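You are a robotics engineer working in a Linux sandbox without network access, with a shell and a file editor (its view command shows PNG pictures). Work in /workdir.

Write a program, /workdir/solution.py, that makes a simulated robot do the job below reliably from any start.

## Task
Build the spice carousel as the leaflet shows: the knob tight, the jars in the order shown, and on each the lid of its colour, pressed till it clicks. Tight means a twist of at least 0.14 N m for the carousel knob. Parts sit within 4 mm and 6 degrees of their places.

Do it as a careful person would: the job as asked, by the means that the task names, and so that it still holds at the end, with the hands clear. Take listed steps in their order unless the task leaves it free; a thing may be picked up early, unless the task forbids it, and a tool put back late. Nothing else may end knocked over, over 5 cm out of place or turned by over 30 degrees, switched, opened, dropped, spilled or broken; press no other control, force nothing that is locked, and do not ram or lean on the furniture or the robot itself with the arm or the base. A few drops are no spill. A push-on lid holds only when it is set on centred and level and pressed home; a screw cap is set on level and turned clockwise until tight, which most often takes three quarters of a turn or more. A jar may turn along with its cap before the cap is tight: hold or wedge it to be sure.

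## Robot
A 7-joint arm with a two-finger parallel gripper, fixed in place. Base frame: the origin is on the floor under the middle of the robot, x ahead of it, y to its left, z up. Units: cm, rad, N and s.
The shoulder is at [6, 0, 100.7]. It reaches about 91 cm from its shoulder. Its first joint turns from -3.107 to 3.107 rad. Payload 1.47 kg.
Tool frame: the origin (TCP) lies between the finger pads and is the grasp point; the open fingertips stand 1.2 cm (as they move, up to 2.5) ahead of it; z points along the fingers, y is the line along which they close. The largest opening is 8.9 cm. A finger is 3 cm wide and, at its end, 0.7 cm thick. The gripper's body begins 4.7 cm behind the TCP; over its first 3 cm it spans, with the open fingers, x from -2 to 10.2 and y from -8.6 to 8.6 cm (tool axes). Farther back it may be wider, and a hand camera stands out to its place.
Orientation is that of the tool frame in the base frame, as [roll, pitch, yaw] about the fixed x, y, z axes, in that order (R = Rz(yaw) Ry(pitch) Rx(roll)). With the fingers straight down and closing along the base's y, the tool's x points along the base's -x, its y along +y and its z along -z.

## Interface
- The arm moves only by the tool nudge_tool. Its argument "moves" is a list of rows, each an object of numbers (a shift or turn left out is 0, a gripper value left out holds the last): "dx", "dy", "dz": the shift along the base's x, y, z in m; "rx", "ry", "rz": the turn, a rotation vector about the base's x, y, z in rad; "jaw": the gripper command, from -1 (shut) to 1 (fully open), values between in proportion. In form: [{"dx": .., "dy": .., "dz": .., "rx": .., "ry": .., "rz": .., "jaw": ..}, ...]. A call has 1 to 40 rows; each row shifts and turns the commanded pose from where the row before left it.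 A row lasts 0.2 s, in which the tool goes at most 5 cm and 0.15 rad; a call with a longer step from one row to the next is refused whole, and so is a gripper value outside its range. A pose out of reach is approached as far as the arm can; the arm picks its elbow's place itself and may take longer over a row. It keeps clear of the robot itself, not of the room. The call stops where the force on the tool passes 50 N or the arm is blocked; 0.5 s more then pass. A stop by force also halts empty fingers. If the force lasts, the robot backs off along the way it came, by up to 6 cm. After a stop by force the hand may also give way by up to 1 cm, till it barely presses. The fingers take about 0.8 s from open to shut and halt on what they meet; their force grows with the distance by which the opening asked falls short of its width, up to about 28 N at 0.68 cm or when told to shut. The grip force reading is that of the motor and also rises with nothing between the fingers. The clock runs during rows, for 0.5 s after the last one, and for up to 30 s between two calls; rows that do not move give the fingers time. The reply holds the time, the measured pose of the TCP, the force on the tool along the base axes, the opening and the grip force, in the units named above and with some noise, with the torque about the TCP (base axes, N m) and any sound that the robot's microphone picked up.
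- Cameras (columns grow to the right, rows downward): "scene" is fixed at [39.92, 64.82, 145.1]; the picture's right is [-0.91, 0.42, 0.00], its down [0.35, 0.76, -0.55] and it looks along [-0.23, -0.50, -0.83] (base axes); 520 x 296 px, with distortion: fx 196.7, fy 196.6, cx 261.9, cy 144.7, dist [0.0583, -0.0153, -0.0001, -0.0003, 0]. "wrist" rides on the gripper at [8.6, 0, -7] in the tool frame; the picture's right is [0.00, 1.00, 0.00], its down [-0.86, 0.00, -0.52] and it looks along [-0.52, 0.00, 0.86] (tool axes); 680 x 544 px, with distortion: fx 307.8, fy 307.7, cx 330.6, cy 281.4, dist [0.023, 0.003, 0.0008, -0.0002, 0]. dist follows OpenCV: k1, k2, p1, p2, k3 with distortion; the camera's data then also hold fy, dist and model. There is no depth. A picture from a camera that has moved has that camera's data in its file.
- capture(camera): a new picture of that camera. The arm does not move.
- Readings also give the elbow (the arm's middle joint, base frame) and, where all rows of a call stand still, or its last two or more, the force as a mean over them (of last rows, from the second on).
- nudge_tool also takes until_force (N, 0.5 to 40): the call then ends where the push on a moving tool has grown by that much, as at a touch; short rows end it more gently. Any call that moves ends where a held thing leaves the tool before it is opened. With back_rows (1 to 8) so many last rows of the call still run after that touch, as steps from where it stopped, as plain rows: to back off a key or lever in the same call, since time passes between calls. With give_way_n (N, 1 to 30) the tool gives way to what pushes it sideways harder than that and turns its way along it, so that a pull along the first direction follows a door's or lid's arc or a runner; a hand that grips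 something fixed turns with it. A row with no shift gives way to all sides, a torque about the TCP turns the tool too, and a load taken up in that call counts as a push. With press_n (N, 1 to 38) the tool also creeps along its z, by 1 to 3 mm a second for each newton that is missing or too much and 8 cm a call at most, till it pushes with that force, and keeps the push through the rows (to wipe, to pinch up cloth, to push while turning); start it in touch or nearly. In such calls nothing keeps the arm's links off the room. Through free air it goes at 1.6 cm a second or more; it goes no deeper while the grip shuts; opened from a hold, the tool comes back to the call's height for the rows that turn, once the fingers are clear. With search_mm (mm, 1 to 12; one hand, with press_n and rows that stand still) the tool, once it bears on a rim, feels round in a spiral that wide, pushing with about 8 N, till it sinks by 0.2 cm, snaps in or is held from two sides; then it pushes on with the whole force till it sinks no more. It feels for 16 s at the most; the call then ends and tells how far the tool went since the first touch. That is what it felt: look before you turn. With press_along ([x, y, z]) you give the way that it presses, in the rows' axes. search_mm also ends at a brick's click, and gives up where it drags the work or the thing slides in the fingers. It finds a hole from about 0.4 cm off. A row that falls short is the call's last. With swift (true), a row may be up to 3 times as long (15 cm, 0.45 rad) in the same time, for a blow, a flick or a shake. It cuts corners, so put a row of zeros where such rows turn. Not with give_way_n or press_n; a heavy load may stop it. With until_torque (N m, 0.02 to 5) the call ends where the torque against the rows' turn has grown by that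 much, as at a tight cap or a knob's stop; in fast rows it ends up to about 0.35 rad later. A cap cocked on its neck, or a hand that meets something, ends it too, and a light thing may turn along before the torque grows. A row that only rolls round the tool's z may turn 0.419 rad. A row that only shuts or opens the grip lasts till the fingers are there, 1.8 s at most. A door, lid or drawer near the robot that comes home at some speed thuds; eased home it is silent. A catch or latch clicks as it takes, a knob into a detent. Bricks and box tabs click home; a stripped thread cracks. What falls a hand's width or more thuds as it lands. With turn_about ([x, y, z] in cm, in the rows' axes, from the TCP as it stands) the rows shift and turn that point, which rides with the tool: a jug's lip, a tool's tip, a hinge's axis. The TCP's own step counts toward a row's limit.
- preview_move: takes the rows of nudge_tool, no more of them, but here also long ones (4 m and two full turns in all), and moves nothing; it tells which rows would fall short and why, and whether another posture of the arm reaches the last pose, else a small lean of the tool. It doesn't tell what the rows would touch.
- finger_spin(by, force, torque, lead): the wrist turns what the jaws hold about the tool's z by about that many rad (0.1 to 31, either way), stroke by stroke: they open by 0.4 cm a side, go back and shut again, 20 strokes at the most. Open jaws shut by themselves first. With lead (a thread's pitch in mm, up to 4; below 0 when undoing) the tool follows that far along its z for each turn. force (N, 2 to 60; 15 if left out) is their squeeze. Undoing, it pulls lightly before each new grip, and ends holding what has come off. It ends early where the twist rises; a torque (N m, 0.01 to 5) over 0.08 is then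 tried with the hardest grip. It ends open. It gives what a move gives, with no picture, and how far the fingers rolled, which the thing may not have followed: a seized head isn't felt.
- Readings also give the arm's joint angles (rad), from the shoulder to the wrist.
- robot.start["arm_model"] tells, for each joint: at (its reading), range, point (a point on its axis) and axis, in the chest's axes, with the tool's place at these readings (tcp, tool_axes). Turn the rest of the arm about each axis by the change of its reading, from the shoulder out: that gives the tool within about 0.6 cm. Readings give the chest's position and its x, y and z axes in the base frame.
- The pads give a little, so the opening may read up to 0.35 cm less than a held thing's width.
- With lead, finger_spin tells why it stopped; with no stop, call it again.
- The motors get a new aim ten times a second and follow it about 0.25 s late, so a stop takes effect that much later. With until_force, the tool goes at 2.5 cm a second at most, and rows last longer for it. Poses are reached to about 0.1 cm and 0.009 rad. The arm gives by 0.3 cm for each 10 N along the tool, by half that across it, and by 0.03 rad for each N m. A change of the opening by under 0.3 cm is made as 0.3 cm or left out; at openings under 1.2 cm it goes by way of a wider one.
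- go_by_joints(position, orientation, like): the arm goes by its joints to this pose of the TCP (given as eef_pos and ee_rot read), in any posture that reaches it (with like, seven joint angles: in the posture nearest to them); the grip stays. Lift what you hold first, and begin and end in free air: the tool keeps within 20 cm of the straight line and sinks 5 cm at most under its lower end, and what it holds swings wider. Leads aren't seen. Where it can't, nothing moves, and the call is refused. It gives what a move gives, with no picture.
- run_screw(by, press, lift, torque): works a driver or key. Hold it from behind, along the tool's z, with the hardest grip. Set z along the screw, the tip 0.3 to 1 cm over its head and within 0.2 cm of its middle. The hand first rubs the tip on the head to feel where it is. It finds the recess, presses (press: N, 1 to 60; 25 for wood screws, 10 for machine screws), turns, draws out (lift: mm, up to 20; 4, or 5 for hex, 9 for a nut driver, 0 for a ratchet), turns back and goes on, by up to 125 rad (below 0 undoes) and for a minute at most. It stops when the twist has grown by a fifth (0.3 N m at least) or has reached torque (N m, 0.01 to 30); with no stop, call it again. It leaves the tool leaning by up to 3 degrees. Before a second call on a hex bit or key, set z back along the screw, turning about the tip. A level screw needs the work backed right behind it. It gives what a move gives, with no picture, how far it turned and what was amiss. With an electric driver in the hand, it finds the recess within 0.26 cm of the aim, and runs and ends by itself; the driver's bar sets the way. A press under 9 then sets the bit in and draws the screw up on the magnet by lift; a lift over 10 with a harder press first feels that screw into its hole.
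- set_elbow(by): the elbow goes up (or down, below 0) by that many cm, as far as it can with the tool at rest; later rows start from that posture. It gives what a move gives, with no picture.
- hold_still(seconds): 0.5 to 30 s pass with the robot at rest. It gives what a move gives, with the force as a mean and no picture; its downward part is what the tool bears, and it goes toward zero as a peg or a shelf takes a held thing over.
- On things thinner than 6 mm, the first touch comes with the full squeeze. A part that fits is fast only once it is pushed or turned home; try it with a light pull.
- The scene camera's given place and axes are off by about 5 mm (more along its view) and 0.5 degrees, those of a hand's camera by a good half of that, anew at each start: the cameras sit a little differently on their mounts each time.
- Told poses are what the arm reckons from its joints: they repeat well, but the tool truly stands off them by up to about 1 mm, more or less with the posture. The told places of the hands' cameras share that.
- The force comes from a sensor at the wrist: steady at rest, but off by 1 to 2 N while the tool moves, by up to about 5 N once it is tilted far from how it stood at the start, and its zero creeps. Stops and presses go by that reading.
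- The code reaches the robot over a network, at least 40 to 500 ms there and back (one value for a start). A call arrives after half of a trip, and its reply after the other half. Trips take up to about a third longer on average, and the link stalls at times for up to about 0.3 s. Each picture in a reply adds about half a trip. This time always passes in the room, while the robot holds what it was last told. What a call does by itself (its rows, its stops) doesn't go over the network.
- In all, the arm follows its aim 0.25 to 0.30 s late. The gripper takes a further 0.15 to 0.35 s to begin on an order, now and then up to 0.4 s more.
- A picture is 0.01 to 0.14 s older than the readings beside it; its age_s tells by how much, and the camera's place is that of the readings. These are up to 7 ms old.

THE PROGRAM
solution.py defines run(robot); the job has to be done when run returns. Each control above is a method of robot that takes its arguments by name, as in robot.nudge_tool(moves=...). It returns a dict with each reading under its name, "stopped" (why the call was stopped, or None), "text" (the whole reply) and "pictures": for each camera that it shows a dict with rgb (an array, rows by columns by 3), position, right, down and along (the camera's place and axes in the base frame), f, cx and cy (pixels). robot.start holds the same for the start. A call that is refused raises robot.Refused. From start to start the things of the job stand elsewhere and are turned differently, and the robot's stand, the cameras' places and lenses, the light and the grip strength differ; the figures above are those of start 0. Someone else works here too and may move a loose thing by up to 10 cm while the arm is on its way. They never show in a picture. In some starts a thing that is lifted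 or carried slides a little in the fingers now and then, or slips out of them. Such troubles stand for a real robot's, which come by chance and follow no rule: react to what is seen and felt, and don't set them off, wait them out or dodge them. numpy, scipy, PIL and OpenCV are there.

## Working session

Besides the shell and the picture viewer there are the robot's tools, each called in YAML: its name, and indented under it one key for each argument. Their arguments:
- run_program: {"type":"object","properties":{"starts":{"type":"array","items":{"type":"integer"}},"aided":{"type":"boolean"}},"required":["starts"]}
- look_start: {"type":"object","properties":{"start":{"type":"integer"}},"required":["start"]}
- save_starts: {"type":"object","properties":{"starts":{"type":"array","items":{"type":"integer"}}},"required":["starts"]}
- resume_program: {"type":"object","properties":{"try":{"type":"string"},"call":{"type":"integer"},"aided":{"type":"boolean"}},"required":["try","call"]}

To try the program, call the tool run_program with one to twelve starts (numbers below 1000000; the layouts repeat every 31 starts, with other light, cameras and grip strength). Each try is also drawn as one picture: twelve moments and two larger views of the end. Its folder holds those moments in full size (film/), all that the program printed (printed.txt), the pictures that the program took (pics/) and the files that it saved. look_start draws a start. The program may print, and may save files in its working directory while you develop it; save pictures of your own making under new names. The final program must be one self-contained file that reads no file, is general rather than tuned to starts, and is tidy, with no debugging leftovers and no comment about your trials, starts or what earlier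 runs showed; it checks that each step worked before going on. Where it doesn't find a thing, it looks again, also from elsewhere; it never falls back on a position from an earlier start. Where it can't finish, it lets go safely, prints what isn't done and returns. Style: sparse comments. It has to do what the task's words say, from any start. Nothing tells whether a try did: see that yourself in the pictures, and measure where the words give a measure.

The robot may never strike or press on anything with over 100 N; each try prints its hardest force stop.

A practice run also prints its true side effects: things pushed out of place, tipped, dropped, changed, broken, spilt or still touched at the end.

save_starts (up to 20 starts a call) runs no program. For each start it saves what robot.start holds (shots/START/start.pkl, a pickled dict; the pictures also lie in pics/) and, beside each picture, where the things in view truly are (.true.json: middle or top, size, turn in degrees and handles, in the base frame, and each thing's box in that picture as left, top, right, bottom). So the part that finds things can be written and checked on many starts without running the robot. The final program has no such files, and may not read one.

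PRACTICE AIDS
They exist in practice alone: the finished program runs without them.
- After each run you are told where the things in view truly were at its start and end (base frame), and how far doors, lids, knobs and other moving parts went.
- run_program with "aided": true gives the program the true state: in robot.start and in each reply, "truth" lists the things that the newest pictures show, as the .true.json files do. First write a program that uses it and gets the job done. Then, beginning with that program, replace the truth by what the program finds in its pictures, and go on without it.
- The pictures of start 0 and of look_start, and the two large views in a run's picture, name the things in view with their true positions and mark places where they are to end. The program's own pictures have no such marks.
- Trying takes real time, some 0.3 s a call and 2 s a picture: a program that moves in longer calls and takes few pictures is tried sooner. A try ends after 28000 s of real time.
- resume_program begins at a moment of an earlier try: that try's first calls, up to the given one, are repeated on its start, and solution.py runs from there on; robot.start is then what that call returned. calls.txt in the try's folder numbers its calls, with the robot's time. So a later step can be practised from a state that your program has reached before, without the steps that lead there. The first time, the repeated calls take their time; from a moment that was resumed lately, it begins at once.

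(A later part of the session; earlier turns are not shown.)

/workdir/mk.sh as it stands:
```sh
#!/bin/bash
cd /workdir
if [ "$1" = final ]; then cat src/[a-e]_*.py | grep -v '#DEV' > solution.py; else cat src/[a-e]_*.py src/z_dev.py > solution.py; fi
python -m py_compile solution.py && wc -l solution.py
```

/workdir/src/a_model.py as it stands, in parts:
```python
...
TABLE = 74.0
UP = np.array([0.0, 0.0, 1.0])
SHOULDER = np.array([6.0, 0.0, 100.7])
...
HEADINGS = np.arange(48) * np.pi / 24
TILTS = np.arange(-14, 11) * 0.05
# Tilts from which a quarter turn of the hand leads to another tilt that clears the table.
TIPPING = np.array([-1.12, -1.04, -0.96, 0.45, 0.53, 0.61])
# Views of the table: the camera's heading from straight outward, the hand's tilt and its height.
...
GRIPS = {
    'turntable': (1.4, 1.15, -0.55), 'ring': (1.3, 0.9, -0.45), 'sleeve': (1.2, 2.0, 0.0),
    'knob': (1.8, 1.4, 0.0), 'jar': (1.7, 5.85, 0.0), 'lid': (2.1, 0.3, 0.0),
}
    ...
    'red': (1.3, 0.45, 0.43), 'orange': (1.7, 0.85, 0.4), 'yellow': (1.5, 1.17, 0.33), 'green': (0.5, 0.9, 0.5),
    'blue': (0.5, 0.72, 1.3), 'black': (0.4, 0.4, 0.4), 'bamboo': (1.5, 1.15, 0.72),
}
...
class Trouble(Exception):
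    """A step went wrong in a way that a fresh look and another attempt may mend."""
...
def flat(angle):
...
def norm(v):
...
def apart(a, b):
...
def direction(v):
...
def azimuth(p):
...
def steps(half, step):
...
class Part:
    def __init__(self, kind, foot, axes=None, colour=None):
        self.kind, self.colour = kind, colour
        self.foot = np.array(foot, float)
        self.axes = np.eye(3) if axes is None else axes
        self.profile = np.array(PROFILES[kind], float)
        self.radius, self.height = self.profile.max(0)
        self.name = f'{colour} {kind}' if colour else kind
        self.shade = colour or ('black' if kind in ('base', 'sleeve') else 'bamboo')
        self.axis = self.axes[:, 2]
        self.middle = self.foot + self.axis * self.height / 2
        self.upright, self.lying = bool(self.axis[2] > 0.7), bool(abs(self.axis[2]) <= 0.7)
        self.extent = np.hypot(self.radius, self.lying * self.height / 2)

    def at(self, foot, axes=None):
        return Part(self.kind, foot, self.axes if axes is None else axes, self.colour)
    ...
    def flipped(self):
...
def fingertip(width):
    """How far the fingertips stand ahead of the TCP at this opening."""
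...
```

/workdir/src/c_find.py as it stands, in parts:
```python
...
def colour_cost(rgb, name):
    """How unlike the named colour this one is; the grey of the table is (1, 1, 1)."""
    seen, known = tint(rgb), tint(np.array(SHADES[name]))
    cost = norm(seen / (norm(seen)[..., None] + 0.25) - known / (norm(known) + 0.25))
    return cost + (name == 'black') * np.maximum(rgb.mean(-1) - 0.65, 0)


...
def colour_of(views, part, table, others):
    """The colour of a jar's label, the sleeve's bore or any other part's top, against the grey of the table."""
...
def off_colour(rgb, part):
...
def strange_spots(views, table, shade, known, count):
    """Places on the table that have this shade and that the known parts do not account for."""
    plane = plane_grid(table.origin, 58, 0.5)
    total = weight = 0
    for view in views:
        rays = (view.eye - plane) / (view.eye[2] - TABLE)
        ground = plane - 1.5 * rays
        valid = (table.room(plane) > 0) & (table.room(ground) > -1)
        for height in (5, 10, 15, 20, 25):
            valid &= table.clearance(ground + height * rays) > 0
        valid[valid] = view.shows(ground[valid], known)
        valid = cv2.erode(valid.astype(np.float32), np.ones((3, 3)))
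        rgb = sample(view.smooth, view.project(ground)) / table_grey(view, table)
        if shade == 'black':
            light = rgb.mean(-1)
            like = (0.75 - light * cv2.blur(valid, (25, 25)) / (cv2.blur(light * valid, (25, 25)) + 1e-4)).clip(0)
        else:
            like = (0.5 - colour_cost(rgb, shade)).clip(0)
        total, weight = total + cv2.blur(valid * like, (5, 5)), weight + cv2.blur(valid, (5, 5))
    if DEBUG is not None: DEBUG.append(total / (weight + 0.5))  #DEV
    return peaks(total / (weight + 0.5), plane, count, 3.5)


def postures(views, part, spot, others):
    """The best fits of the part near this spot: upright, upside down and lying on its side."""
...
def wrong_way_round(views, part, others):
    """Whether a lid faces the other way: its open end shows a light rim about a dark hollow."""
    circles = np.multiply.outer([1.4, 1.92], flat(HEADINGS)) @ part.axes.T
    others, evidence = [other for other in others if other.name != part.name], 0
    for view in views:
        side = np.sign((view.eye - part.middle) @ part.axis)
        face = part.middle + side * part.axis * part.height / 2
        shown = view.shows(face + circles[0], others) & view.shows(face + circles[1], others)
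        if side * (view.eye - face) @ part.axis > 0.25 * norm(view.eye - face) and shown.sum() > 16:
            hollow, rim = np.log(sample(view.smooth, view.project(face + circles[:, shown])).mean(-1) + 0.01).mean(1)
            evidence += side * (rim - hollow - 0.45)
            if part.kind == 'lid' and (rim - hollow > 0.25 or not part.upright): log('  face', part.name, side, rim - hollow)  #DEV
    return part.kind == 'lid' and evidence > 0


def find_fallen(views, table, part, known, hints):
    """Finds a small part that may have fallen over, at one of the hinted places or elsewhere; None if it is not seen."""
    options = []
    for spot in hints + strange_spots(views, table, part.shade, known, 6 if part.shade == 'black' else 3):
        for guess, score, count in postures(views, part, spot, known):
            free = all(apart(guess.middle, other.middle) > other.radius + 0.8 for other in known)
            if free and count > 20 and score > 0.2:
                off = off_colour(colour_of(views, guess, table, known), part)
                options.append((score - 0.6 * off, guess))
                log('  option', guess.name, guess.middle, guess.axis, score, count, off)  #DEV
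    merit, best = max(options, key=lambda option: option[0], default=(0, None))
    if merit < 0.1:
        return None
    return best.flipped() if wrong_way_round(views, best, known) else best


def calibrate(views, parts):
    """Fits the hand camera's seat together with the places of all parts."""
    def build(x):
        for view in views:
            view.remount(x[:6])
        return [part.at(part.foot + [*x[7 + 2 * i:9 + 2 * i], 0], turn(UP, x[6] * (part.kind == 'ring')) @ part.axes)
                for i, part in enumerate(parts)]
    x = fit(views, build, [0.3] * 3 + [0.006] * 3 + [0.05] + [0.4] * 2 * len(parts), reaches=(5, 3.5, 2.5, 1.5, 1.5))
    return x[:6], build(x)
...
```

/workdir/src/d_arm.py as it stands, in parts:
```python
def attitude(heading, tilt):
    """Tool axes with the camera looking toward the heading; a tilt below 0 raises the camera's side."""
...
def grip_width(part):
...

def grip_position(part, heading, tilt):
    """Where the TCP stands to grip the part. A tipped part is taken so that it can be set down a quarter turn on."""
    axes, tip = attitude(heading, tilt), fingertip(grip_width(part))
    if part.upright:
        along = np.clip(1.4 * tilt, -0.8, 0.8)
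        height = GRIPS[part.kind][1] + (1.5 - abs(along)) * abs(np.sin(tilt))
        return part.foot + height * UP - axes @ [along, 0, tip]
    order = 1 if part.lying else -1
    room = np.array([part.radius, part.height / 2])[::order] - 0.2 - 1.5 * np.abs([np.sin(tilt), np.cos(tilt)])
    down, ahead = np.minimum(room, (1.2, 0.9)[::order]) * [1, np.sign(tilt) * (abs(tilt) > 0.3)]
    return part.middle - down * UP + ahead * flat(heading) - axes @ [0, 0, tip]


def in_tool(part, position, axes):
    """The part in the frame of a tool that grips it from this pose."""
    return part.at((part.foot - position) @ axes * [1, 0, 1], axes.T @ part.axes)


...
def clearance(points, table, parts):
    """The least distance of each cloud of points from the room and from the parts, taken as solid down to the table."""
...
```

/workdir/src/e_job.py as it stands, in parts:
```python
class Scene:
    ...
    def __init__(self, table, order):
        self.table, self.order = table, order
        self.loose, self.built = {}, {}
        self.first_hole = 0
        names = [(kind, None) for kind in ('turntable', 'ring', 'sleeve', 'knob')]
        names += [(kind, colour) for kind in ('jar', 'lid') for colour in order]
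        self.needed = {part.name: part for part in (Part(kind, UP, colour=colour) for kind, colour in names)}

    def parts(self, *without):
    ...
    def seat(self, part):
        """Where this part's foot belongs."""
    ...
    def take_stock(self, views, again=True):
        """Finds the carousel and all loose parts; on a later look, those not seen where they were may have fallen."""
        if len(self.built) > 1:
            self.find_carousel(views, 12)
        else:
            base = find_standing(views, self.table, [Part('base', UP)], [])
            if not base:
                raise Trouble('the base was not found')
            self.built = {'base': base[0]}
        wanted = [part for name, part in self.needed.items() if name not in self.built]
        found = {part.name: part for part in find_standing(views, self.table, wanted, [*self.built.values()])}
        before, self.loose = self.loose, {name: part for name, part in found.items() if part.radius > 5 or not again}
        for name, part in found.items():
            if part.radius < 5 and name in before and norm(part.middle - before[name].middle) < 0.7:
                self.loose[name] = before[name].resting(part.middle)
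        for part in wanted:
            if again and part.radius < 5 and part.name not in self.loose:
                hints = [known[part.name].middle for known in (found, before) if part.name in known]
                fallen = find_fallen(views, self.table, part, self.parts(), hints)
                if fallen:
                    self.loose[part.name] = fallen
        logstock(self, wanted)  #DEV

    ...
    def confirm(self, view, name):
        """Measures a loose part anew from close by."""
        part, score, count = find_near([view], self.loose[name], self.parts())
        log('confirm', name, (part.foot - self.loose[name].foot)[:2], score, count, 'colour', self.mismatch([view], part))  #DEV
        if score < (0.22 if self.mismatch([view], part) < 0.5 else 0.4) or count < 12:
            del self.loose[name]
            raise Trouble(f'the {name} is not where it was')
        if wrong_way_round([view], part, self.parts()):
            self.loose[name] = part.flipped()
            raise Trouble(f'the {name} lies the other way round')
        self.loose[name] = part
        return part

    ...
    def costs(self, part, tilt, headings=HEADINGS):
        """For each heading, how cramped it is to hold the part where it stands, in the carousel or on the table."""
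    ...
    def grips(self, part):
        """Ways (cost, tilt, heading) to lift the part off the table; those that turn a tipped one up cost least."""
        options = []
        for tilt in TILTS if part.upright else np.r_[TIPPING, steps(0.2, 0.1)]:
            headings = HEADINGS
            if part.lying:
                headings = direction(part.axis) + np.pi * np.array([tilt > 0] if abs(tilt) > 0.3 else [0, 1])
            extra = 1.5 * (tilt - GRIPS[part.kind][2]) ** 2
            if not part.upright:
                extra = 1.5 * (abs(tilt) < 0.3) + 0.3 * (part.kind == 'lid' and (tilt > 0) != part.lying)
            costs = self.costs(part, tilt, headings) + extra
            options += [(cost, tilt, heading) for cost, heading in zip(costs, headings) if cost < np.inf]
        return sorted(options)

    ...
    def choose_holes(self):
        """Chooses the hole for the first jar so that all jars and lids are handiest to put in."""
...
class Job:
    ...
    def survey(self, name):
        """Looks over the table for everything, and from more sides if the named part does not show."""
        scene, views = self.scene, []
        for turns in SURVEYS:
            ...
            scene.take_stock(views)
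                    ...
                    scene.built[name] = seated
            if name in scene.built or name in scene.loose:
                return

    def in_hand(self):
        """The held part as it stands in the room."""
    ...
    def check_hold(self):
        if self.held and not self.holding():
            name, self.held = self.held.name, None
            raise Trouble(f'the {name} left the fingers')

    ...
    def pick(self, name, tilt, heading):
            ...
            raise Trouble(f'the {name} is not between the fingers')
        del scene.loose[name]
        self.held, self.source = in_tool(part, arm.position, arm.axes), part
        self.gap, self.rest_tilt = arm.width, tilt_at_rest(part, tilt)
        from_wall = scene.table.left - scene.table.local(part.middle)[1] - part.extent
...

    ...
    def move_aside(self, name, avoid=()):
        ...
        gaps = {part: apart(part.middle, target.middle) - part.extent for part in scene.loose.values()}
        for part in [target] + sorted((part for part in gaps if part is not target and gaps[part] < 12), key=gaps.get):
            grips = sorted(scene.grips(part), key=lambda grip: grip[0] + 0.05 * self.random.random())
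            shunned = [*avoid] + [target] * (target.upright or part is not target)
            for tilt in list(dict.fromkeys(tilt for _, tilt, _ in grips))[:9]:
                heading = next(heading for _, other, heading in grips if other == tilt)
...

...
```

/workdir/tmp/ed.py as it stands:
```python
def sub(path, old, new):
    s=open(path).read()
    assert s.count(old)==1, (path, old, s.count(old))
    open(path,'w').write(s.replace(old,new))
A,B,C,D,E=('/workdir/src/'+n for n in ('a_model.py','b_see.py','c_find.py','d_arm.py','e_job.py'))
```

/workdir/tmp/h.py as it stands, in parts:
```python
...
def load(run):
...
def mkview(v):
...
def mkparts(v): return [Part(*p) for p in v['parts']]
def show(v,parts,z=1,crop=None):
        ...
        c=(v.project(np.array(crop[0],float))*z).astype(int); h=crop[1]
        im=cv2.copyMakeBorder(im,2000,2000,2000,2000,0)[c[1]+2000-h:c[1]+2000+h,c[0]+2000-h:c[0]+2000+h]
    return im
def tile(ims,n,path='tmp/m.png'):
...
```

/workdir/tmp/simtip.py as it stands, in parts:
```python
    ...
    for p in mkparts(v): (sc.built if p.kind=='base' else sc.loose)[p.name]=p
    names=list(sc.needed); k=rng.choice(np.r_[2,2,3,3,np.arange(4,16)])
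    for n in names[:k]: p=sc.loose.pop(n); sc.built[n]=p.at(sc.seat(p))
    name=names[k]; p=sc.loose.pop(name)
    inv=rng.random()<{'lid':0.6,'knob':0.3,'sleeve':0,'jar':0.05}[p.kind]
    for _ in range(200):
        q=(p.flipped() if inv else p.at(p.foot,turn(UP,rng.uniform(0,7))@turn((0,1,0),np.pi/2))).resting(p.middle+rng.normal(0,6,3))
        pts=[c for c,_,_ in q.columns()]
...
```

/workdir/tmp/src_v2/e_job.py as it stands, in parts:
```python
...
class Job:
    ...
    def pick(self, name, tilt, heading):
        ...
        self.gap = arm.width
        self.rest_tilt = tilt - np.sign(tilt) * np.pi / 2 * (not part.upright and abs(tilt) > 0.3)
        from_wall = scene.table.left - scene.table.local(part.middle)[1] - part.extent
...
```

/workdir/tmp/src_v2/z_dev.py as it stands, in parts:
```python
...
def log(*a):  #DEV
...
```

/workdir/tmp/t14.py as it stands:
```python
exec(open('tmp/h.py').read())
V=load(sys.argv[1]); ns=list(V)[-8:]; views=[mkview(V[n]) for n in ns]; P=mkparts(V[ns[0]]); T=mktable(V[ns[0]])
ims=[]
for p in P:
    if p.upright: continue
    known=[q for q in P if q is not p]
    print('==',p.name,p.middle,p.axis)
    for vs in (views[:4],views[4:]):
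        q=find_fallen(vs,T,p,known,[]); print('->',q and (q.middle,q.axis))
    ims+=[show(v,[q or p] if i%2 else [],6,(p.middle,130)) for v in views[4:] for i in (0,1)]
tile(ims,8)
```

```bash
cd /workdir; cat tmp/t14.py | wc; python -u -X faulthandler tmp/t14.py 022_start27 2>&1 | sed 's/\([0-9]\.[0-9][0-9]\)[0-9]*/\1/g' | tail -70; echo ${PIPESTATUS[0]}
```

```text
     11      53     486
== sleeve [59.24  6.13 75.2 ] [ 0.5  -0.86  0.  ]
  option sleeve [56.54  0.19 75.2 ] [ 0.97  0.24 -0.  ] 0.28 381 0.20
  option sleeve [59.91  6.64 75.2 ] [ 0.47 -0.88 -0.  ] 0.31 291 0.51
  option sleeve [59.26  7.52 75.2 ] [0.92 0.4  0.  ] 0.26 317 0.54
  option sleeve [59.59  7.24 75.2 ] [-0.87 -0.49 -0.  ] 0.27 338 0.50
  option sleeve [58.83 -8.11 75.2 ] [0.93 0.36 0.  ] 0.34 276 0.28
  option sleeve [58.37 -6.68 75.2 ] [ 0.97  0.25 -0.  ] 0.33 335 0.19
-> (array([58.37, -6.68, 75.2 ]), array([ 0.97,  0.25, -0.  ]))
  option sleeve [59.91  6.67 75.2 ] [ 0.46 -0.89 -0.  ] 0.31 289 0.54
  option sleeve [59.5   6.38 75.2 ] [-0.49  0.87  0.  ] 0.32 382 0.55
  option sleeve [59.5   6.38 75.2 ] [-0.49  0.87 -0.  ] 0.32 382 0.55
-> None
== knob [56.23 -8.86 75.8 ] [-0.61 -0.79  0.  ]
  option knob [56.11 -9.56 75.8 ] [-0.64 -0.77  0.  ] 0.37 435 0.03
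  option knob [56.11 -9.56 75.8 ] [-0.64 -0.77  0.  ] 0.37 435 0.03
  option knob [55.87 -9.61 75.8 ] [ 0.69  0.72 -0.  ] 0.27 267 0.04
  option knob [56.01 -9.56 75.6 ] [0. 0. 1.] 0.28 245 0.02
-> (array([56.11, -9.56, 75.8 ]), array([-0.64, -0.77,  0.  ]))
  option knob [56.09 -9.59 75.8 ] [-0.65 -0.76  0.  ] 0.48 435 0.03
  option knob [56.09 -9.59 75.8 ] [-0.65 -0.76  0.  ] 0.48 435 0.03
  option knob [56.09 -9.59 75.8 ] [-0.64 -0.76 -0.  ] 0.48 435 0.03
  option knob [55.96 -9.56 75.6 ] [0. 0. 1.] 0.28 253 0.00
-> (array([56.09, -9.59, 75.8 ]), array([-0.65, -0.76,  0.  ]))
== red lid [56.23 -2.86 76.1 ] [ 0.13  0.99 -0.  ]
  option red lid [56.17 -2.95 76.1 ] [-0.12 -0.99  0.  ] 0.66 224 0.03
  option red lid [56.18 -2.91 76.1 ] [0.13 0.99 0.  ] 0.66 226 0.03
  option red lid [56.18 -2.91 76.1 ] [0.13 0.99 0.  ] 0.66 226 0.03
  option red lid [56.13 -3.43 74.85] [0. 0. 1.] 0.25 228 0.06
  option red lid [56.17 -2.95 76.1 ] [-0.11 -0.99 -0.  ] 0.65 226 0.03
  face red lid 1.0 0.21
  face red lid 1.0 0.40
  face red lid 1.0 0.29
-> (array([56.18, -2.91, 76.1 ]), array([0.13, 0.99, 0.  ]))
  option red lid [56.18 -2.95 76.1 ] [-0.13 -0.99  0.  ] 0.67 226 0.05
  option red lid [56.19 -2.91 76.1 ] [0.13 0.99 0.  ] 0.68 226 0.05
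  option red lid [56.18 -2.95 76.1 ] [-0.13 -0.99  0.  ] 0.67 226 0.05
  option red lid [55.87 -4.13 74.85] [0. 0. 1.] 0.23 228 0.04
  face red lid 1.0 0.09
  face red lid 1.0 0.35
  face red lid 1.0 0.26
-> (array([56.19, -2.91, 76.1 ]), array([0.13, 0.99, 0.  ]))
137
```

```bash
cd /workdir; python - <<'EOF'
s=open('tmp/h.py').read()
s=s.replace("im=cv2.copyMakeBorder(im,2000,2000,2000,2000,0)[c[1]+2000-h:c[1]+2000+h,c[0]+2000-h:c[0]+2000+h]","im=cv2.getRectSubPix(im,(2*h,2*h),(float(c[0]),float(c[1])))")
open('tmp/h.py','w').write(s)
EOF
cat > tmp/t15.py <<'EOF'
exec(open('tmp/h.py').read())
V=load(sys.argv[1]); ns=list(V)[-8:]; views=[mkview(V[n]) for n in ns]; P=mkparts(V[ns[0]])
tile([show(v,[],4,(p.middle,100)) for p in P if not p.upright for v in views],8)
EOF
python tmp/t15.py 022_start27
```

```text
(no output)
```

View /workdir/tmp/m.png

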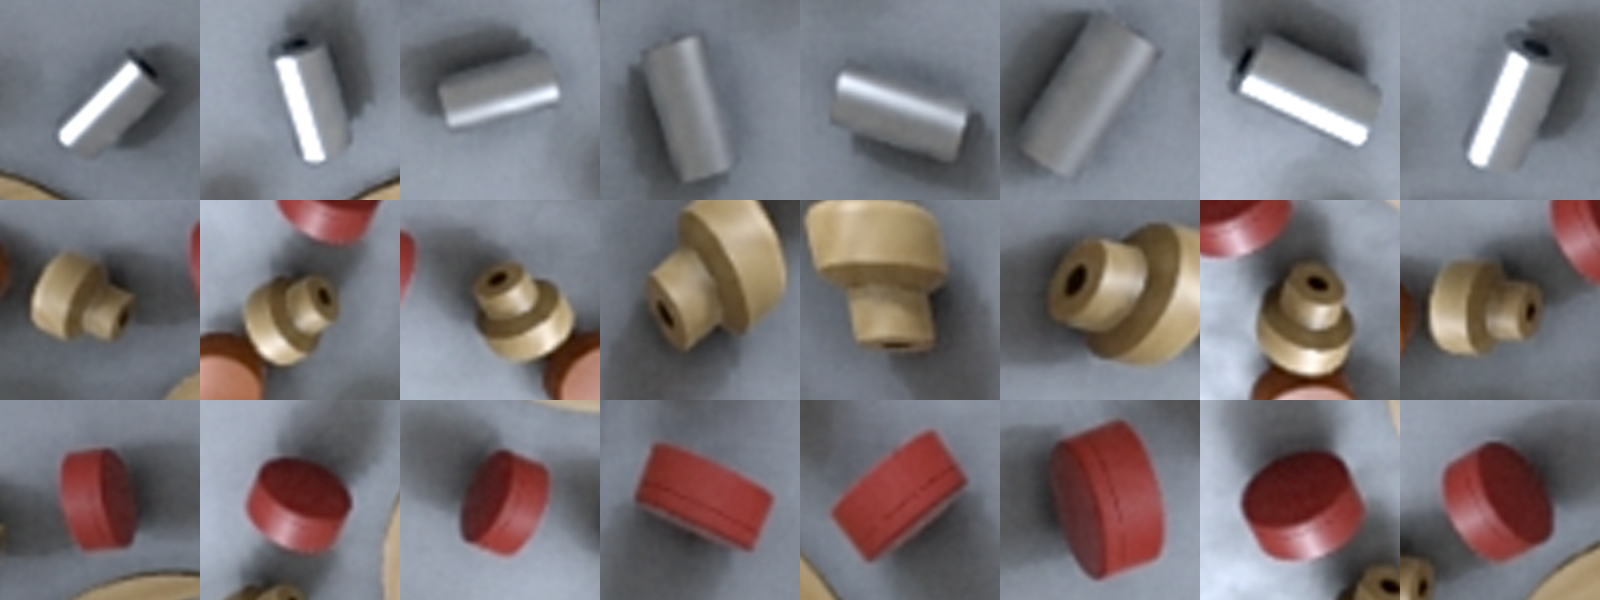

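```bash
cd /workdir; python - <<'EOF'
exec(open('tmp/ed.py').read())
sub(A,"'bamboo': (1.5, 1.15, 0.72),","'bamboo': (1.5, 1.15, 0.72), 'steel': (1.0, 1.0, 1.0),")
sub(A,'''        self.shade = colour or ('black' if kind in ('base', 'sleeve') else 'bamboo')
''','')
sub(A,'''        self.extent = np.hypot(self.radius, self.lying * self.height / 2)
''','''        self.extent = np.hypot(self.radius, self.lying * self.height / 2)
        self.shade = colour or {'base': 'black', 'sleeve': 'steel' if self.lying else 'black'}.get(kind, 'bamboo')
''')
sub(C,'''    return cost + (name == 'black') * np.maximum(rgb.mean(-1) - 0.65, 0)
''','''    darker = 0.65 - rgb.mean(-1)
    return cost + np.maximum({'black': -darker, 'steel': darker + 0.2}.get(name, 0), 0)
''')
sub(C,'''        if shade == 'black':
            light = rgb.mean(-1)
            like = (0.75 - light * cv2.blur(valid, (25, 25)) / (cv2.blur(light * valid, (25, 25)) + 1e-4)).clip(0)
        else:
            like = (0.5 - colour_cost(rgb, shade)).clip(0)
''','''        light = rgb.mean(-1) * cv2.blur(valid, (25, 25)) / (cv2.blur(rgb.mean(-1) * valid, (25, 25)) + 1e-4)
        like = {'black': 0.75 - light, 'steel': light - 1.15}.get(shade, 0.5 - colour_cost(rgb, shade)).clip(0, 0.6)
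''')
s=open(C).read()
i=s.index("def find_fallen("); j=s.index("def calibrate(")
s=s[:i]+'''def find_fallen(views, table, part, known, hints, refuted):
    """Finds a small part that may have fallen over, at a hinted place or elsewhere; None if it is not seen."""
    options = []
    shade = 'steel' if part.kind == 'sleeve' else part.shade
    for spot in hints + strange_spots(views, table, shade, known, 6 if shade in ('black', 'steel') else 3):
        for guess, score, count in postures(views, part, spot, known):
            free = all(apart(guess.middle, other.middle) > other.radius + 0.8 for other in known)
            if free and count > 20 and score > 0.2:
                off = off_colour(colour_of(views, guess, table, known), guess)
                doubts = sum(norm(guess.middle - other.middle) < 1 and guess.axis @ other.axis > 0.9 for other in refuted)
                options.append((score - 0.6 * off - 0.1 * doubts, guess))
                log('  option', guess.name, guess.middle, guess.axis, score, count, off)  #DEV
    merit, best = max(options, key=lambda option: option[0], default=(0, None))
    if merit < 0.1:
        return None
    return best.flipped() if wrong_way_round(views, best, known) else best


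'''+s[j:]
open(C,'w').write(s)
sub(C,"rim - hollow - 0.45","rim - hollow - 0.5")
sub(E,"find_fallen(views, self.table, part, self.parts(), hints)","find_fallen(views, self.table, part, self.parts(), hints, self.refuted)")
sub(E,"        self.loose, self.built = {}, {}\n","        self.loose, self.built, self.refuted = {}, {}, []\n")
sub(E,"            del self.loose[name]\n            raise Trouble(f'the {name} is not where","            self.refuted.append(self.loose.pop(name))\n            raise Trouble(f'the {name} is not where")
sub(E,"            if name in scene.built or name in scene.loose:\n","            if name in scene.built or (name in scene.loose and scene.loose[name].upright):\n")
sub(E,"np.r_[TIPPING, steps(0.2, 0.1)]","np.r_[TIPPING, TILTS[::2]]")
EOF
sed -n '/def grips/,/def free_spots/p' src/e_job.py
```

```text
    def grips(self, part):
        """Ways (cost, tilt, heading) to lift the part off the table; those that turn a tipped one up cost least."""
        options = []
        for tilt in TILTS if part.upright else np.r_[TIPPING, TILTS[::2]]:
            headings = HEADINGS
            if part.lying:
                headings = direction(part.axis) + np.pi * np.array([tilt > 0] if abs(tilt) > 0.3 else [0, 1])
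            extra = 1.5 * (tilt - GRIPS[part.kind][2]) ** 2
            if not part.upright:
                extra = 1.5 * (abs(tilt) < 0.3) + 0.3 * (part.kind == 'lid' and (tilt > 0) != part.lying)
            costs = self.costs(part, tilt, headings) + extra
            options += [(cost, tilt, heading) for cost, heading in zip(costs, headings) if cost < np.inf]
        return sorted(options)

    def free_spots(self, part, avoid):
```

```bash
cd /workdir; python - <<'EOF'
exec(open('tmp/ed.py').read())
s=open(D).read()
i=s.index("def grip_position("); j=s.index("def in_tool(")
s=s[:i]+'''def turns_up(part, tilt):
    """Whether the part, gripped with this tilt, is to be set down a quarter turn on."""
    return not part.upright and tilt in TIPPING


def grip_position(part, heading, tilt):
    """Where the TCP stands to grip the part."""
    axes, tip = attitude(heading, tilt), fingertip(grip_width(part))
    if turns_up(part, tilt):
        order = 1 if part.lying else -1
        room = np.array([part.radius, part.height / 2])[::order] - 0.2 - 1.5 * np.abs([np.sin(tilt), np.cos(tilt)])
        down, ahead = np.minimum(room, (1.2, 0.9)[::order]) * [1, np.sign(tilt)]
        return part.middle - down * UP + ahead * flat(heading) - axes @ [0, 0, tip]
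    low = part.foot + GRIPS[part.kind][1] * UP
    if not part.upright:
        low = part.middle - min(part.middle[2] - TABLE - 0.3, 1.2) * UP
    along = np.clip(1.4 * tilt, -0.8, 0.8)
    return low + (1.5 - abs(along)) * abs(np.sin(tilt)) * UP - axes @ [along, 0, tip]


'''+s[j:]
open(D,'w').write(s)
sub(D,"np.pi / 2 * (not part.upright and abs(tilt) > 0.3)","np.pi / 2 * turns_up(part, tilt)")
sub(A,"TIPPING = np.array([-1.12, -1.04, -0.96, 0.45, 0.53, 0.61])","TIPPING = (-1.12, -1.04, -0.96, 0.45, 0.53, 0.61)")
s=open(E).read()
i=s.index("        for tilt in TILTS if part.upright else np.r_[TIPPING"); j=s.index("            costs = self.costs(part, tilt, headings) + extra")
s=s[:i]+'''        for tilt in TILTS if part.upright else np.r_[TIPPING, TILTS[::2]]:
            headings, extra = HEADINGS, 1.5 * (tilt - GRIPS[part.kind][2]) ** 2 + 1.5 * (not part.upright)
            if turns_up(part, tilt):
                extra = 0.3 * (part.kind == 'lid' and (tilt > 0) != part.lying)
            if part.lying:
                headings = direction(part.axis) + np.pi * np.array([tilt > 0] if turns_up(part, tilt) else [0, 1])
'''+s[j:]
open(E,'w').write(s)
sub(E,"gaps[part] < 12)","gaps[part] < 10)")
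sub(E,"            shunned = [*avoid] + [target] * (target.upright or part is not target)\n","            shunned = [*avoid] + [Part('ring', target.middle)] * (part is not target) + [target] * target.upright\n")
sub(E,"[:9]:",":")
EOF
sed -i 's/for tilt in list(dict.fromkeys(tilt for _, tilt, _ in grips)):/for tilt in dict.fromkeys(tilt for _, tilt, _ in grips):/' src/e_job.py
python - <<'EOF'
s=open('/workdir/tmp/simtip.py').read()
s=s.replace("    names=list(sc.needed);","""    b=sc.built['base']; ex=apart(b.foot,SHOULDER)-68
    if ex>0: sc.built['base']=b.at(b.foot-ex*flat(azimuth(b.foot)))
    names=list(sc.needed);""").replace("for n in names[:k]: p=sc.loose.pop(n); sc.built[n]=p.at(sc.seat(p))","""for n in names[:k]:
        p=sc.loose.pop(n); sc.built[n]=p.at(sc.seat(p))
        if n=='knob':
            if r not in FH: sc.choose_holes(); FH[r]=sc.first_hole
            sc.first_hole=FH[r]""").replace("res=[]","res=[];FH={}")
open('/workdir/tmp/simtip.py','w').write(s)
EOF
export OMP_NUM_THREADS=1 OPENBLAS_NUM_THREADS=1; (timeout 560 python tmp/simtip.py 1 100 > tmp/o1.txt 2>&1 &  timeout 560 python tmp/simtip.py 2 100 > tmp/o2.txt 2>&1; wait); cat tmp/o1.txt tmp/o2.txt | cut -c1-250;  sed -i 's/known,\[\])/known,[],[])/; s/^    ims+=.*//; s/^tile.*//' tmp/t14.py; python tmp/t14.py 022_start27 | sed 's/\([0-9]\.[0-9][0-9]\)[0-9]*/\1/g' | sed '/== knob/q'
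```

```text
9 start10 green lid lying d 73 loc [ 11. -11.] wall 48 right 27 car 21 False ['there is no way to move the green lid'] 0.1
11 start27 knob lying d 76 loc [ 7. 11.] wall 27 right 48 car 14 False ['there is no way to move the knob'] 0.0
23 start7 orange jar lying d 75 loc [4. 5.] wall 31 right 45 car 12 False ['there is no way to move the orange jar'] 0.0
33 start22 red lid lying d 58 loc [-16.   3.] wall 33 right 42 car 13 False ['there is no way to move the red lid'] 0.1
35 start10 green jar lying d 49 loc [-27.  31.] wall 6 right 69 car 36 False ['there is no way to move the green jar'] 0.0
41 start7 red jar lying d 58 loc [-19.  13.] wall 23 right 53 car 20 True [('blue jar', 0.0), ('*', 0.0), ('*', 0.45)] 2.2
53 start3 blue lid lying d 37 loc [-24. -35.] wall 69 right 5 car 35 False [('yellow lid', 0.1), 'there is no way to move the blue lid'] 1.4
ok 0.94 extra [60 33  1]
1 start8 green jar lying d 69 loc [-27.  36.] wall 3 right 72 car 43 False ['there is no way to move the green jar'] 0.0
5 start15 knob inv d 83 loc [13. -0.] wall 39 right 36 car 19 True [('orange jar', -0.35), ('*', -0.5), ('*', 0.61), ('*', 0.53)] 5.9
10 start16 knob lying d 44 loc [-25. -12.] wall 49 right 28 car 25 True [('black lid', 0.2), ('*', 0.0), ('*', 0.45)] 1.8
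14 start27 orange jar lying d 54 loc [-15.   7.] wall 31 right 44 car 14 False [('yellow jar', 0.0), 'there is no way to move the orange jar'] 0.9
21 start16 sleeve lying d 58 loc [-15.   4.] wall 33 right 44 car 12 False [('orange jar', 0.0), 'there is no way to move the sleeve'] 0.7
31 start3 red jar lying d 43 loc [-19.   7.] wall 27 right 47 car 13 False [('yellow jar', 0.0), 'there is no way to move the red jar'] 0.7
37 start7 orange jar lying d 77 loc [ 8. -0.] wall 37 right 39 car 14 False ['there is no way to move the orange jar'] 0.0
39 start20 black jar lying d 56 loc [-20.  24.] wall 14 right 61 car 33 True [('blue jar', 0.0), ('*', 0.0), ('*', 0.53)] 2.6
55 start22 green lid lying d 88 loc [15. -0.] wall 36 right 39 car 20 False ['there is no way to move the green lid'] 0.0
63 start27 sleeve lying d 53 loc [-11. -10.] wall 48 right 27 car 13 False [('green lid', 0.0), ('red lid', 0.05), 'there is no way to move the sleeve'] 2.3
67 start7 knob lying d 50 loc [-21.  -1.] wall 37 right 39 car 15 True [('yellow jar', 0.0), ('*', 0.0), ('*', 0.61)] 1.0
70 start22 blue lid lying d 73 loc [  0. -37.] wall 73 right 2 car 35 False ['there is no way to move the blue lid'] 0.0
77 start16 sleeve lying d 57 loc [-22.  15.] wall 22 right 55 car 22 True [('red jar', 0.0), ('*', 0.0), ('*', 0.45)] 2.6
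80 start22 red lid lying d 65 loc [-11.   7.] wall 28 right 47 car 12 False ['there is no way to move the red lid'] 0.0
89 start15 knob lying d 80 loc [10. -3.] wall 42 right 33 car 16 True [('orange jar', -0.35), ('*', -0.4), ('*', 0.53)] 2.4
ok 0.91 extra [52 33  6]
== sleeve [59.24  6.13 75.2 ] [ 0.5  -0.86  0.  ]
  option sleeve [86.48 35.77 75.2 ] [-0.23  0.97  0.  ] 0.23 207 0.23
  option sleeve [86.52 35.78 75.2 ] [-0.22  0.98  0.  ] 0.22 206 0.23
  option sleeve [86.56 35.74 75.2 ] [ 0.33 -0.94 -0.  ] 0.27 300 0.23
  option sleeve [59.9   6.65 75.2 ] [ 0.48 -0.88 -0.  ] 0.31 291 0.26
  option sleeve [59.46  6.41 75.2 ] [ 0.5  -0.87 -0.  ] 0.31 291 0.20
  option sleeve [59.78  6.57 75.2 ] [ 0.92 -0.4   0.  ] 0.26 334 0.23
  option sleeve [86.45 35.77 75.2 ] [-0.23  0.97  0.  ] 0.23 207 0.23
  option sleeve [86.52 35.77 75.2 ] [-0.22  0.98  0.  ] 0.22 206 0.23
  option sleeve [85.63 35.46 75.2 ] [-0.07  1.    0.  ] 0.24 216 0.22
  option sleeve [94.61 43.45 75.2 ] [ 0.31 -0.95 -0.  ] 0.22 214 0.42
  option sleeve [93.96 43.2  75.2 ] [ 0.26 -0.97 -0.  ] 0.20 215 0.40
  option sleeve [88.36 31.44 75.2 ] [-0.43  0.9   0.  ] 0.21 282 0.36
  option sleeve [87.4  30.27 75.2 ] [ 0.13 -0.99 -0.  ] 0.23 334 0.44
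  option sleeve [88.23 31.72 75.2 ] [ 0.7  -0.72 -0.  ] 0.21 241 0.38
-> (array([59.46,  6.41, 75.2 ]), array([ 0.5 , -0.87, -0.  ]))
  option sleeve [89.01 40.45 75.2 ] [-0.76  0.66 -0.  ] 0.23 213 0.43
  option sleeve [87.65 38.9  75.2 ] [-0.69  0.72 -0.  ] 0.27 214 0.22
  option sleeve [102.11  50.55  75.2 ] [ 0.57 -0.82 -0.  ] 0.40 107 0.55
  option sleeve [104.28  45.76  75.2 ] [ 0.31 -0.95 -0.  ] 0.35 187 0.54
  option sleeve [102.12  50.54  75.2 ] [ 0.57 -0.82 -0.  ] 0.41 107 0.55
  option sleeve [95.88 43.36 75.2 ] [ 0.27 -0.96 -0.  ] 0.23 213 0.44
  option sleeve [85.91 35.7  75.2 ] [ 0.62 -0.79 -0.  ] 0.31 229 0.23
  option sleeve [87.55 38.8  75.2 ] [-0.7   0.72 -0.  ] 0.28 214 0.23
  option sleeve [86.62 36.19 75.2 ] [ 0.57 -0.82 -0.  ] 0.30 209 0.23
  option sleeve [102.72  39.39  75.2 ] [-0.19  0.98  0.  ] 0.26 122 0.54
  option sleeve [102.53  39.42  75.2 ] [-0.29  0.96 -0.  ] 0.29 137 0.54
  option sleeve [103.17  39.53  75.2 ] [-0.23  0.97  0.  ] 0.27 122 0.54
-> (array([85.91, 35.7 , 75.2 ]), array([ 0.62, -0.79, -0.  ]))
== knob [56.23 -8.86 75.8 ] [-0.61 -0.79  0.  ]
```

```bash
cd /workdir; python - <<'EOF'
exec(open('tmp/ed.py').read())
sub(C,"valid = (table.room(plane) > 0) & (table.room(ground) > -1)","valid = (table.room(plane) > 0) & (table.room(ground) > -1) & (apart(plane, SHOULDER) < 92)")
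sub(C,"valid &= table.clearance(ground + height * rays) > 0","valid &= table.clearance(ground + height * rays) > 1")
sub(C,"options.append((score - 0.6 * off - 0.1 * doubts, guess))","strayed = apart(guess.middle, hints[0]) if hints else 0\n                options.append((score - 0.6 * off - 0.1 * doubts - 0.003 * strayed, guess))")
sub(C,'''"""Finds a small part that may have fallen over, at a hinted place or elsewhere; None if it is not seen."""''','''"""Finds a small part that may have fallen over, most likely near the first hint; None if it is not seen."""''')
sub(C,"if merit < 0.1:","if merit < 0.07:")
sub(E,"self.loose, self.built, self.refuted = {}, {}, []","self.loose, self.built, self.dropped, self.refuted = {}, {}, {}, []")
sub(E,"for known in (found, before) if","for known in (self.dropped, before, found) if")
sub(E,'''            name, self.held = self.held.name, None
''','''            name = self.held.name
            self.scene.dropped[name], self.held = self.in_hand(), None
''')
sub(E,"        del scene.loose[name]\n","        del scene.loose[name]\n        scene.dropped.pop(name, None)\n")
EOF
python tmp/t14.py 022_start27 | sed 's/\([0-9]\.[0-9][0-9]\)[0-9]*/\1/g' | sed '/== knob/q'; ./mk.sh
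```

```text
== sleeve [59.24  6.13 75.2 ] [ 0.5  -0.86  0.  ]
  option sleeve [86.45 35.77 75.2 ] [-0.23  0.97  0.  ] 0.23 207 0.23
  option sleeve [86.52 35.77 75.2 ] [-0.22  0.98  0.  ] 0.22 206 0.23
  option sleeve [86.48 35.76 75.2 ] [-0.22  0.97  0.  ] 0.23 207 0.23
  option sleeve [59.9   6.65 75.2 ] [ 0.48 -0.88 -0.  ] 0.31 291 0.26
  option sleeve [59.46  6.41 75.2 ] [ 0.5  -0.87 -0.  ] 0.31 291 0.20
  option sleeve [59.78  6.57 75.2 ] [ 0.92 -0.4   0.  ] 0.26 334 0.23
  option sleeve [86.48 35.77 75.2 ] [-0.23  0.97  0.  ] 0.23 207 0.23
  option sleeve [86.47 35.77 75.2 ] [-0.22  0.97  0.  ] 0.23 207 0.23
  option sleeve [86.5  35.77 75.2 ] [-0.22  0.97  0.  ] 0.23 207 0.23
  option sleeve [87.37 30.3  75.2 ] [ 0.1  -0.99 -0.  ] 0.21 350 0.45
  option sleeve [87.4  30.27 75.2 ] [ 0.13 -0.99 -0.  ] 0.23 333 0.44
  option sleeve [88.61 31.28 75.2 ] [-0.21  0.98  0.  ] 0.24 228 0.41
  option sleeve [86.38 26.11 75.2 ] [ 0.16 -0.99 -0.  ] 0.24 381 0.20
  option sleeve [87.4  25.83 75.2 ] [ 0.08 -1.    0.  ] 0.23 361 0.20
  option sleeve [88.38 26.   75.2 ] [-0.01 -1.    0.  ] 0.22 351 0.19
  option sleeve [88.29 22.26 75.2 ] [0.99 0.11 0.  ] 0.23 217 0.18
  option sleeve [88.29 22.46 75.2 ] [1.   0.01 0.  ] 0.23 219 0.19
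  option sleeve [88.28 22.46 75.2 ] [1.   0.01 0.  ] 0.23 219 0.19
-> (array([59.46,  6.41, 75.2 ]), array([ 0.5 , -0.87, -0.  ]))
  option sleeve [85.79 35.6  75.2 ] [ 0.63 -0.78 -0.  ] 0.28 217 0.23
  option sleeve [86.29 37.35 75.2 ] [-0.75  0.66 -0.  ] 0.23 237 0.22
  option sleeve [59.91  6.67 75.2 ] [ 0.46 -0.89 -0.  ] 0.31 289 0.28
  option sleeve [59.5   6.38 75.2 ] [-0.49  0.87  0.  ] 0.32 382 0.18
  option sleeve [59.49  6.42 75.2 ] [ 0.5  -0.87 -0.  ] 0.31 290 0.19
  option sleeve [85.91 35.7  75.2 ] [ 0.62 -0.79 -0.  ] 0.31 229 0.23
  option sleeve [85.91 35.69 75.2 ] [ 0.62 -0.79 -0.  ] 0.31 229 0.24
  option sleeve [88.89 31.52 75.2 ] [-0.25  0.97  0.  ] 0.30 203 0.41
  option sleeve [88.13 30.97 75.2 ] [ 0.48 -0.88 -0.  ] 0.25 259 0.42
  option sleeve [88.57 32.01 75.2 ] [-0.68  0.74 -0.  ] 0.24 248 0.40
  option sleeve [63.19 26.95 75.2 ] [ 0.45 -0.89 -0.  ] 0.22 367 0.01
  option sleeve [63.32 27.42 75.2 ] [ 0.64 -0.77 -0.  ] 0.20 357 0.01
-> (array([63.19, 26.95, 75.2 ]), array([ 0.45, -0.89, -0.  ]))
== knob [56.23 -8.86 75.8 ] [-0.61 -0.79  0.  ]
1710 solution.py
```

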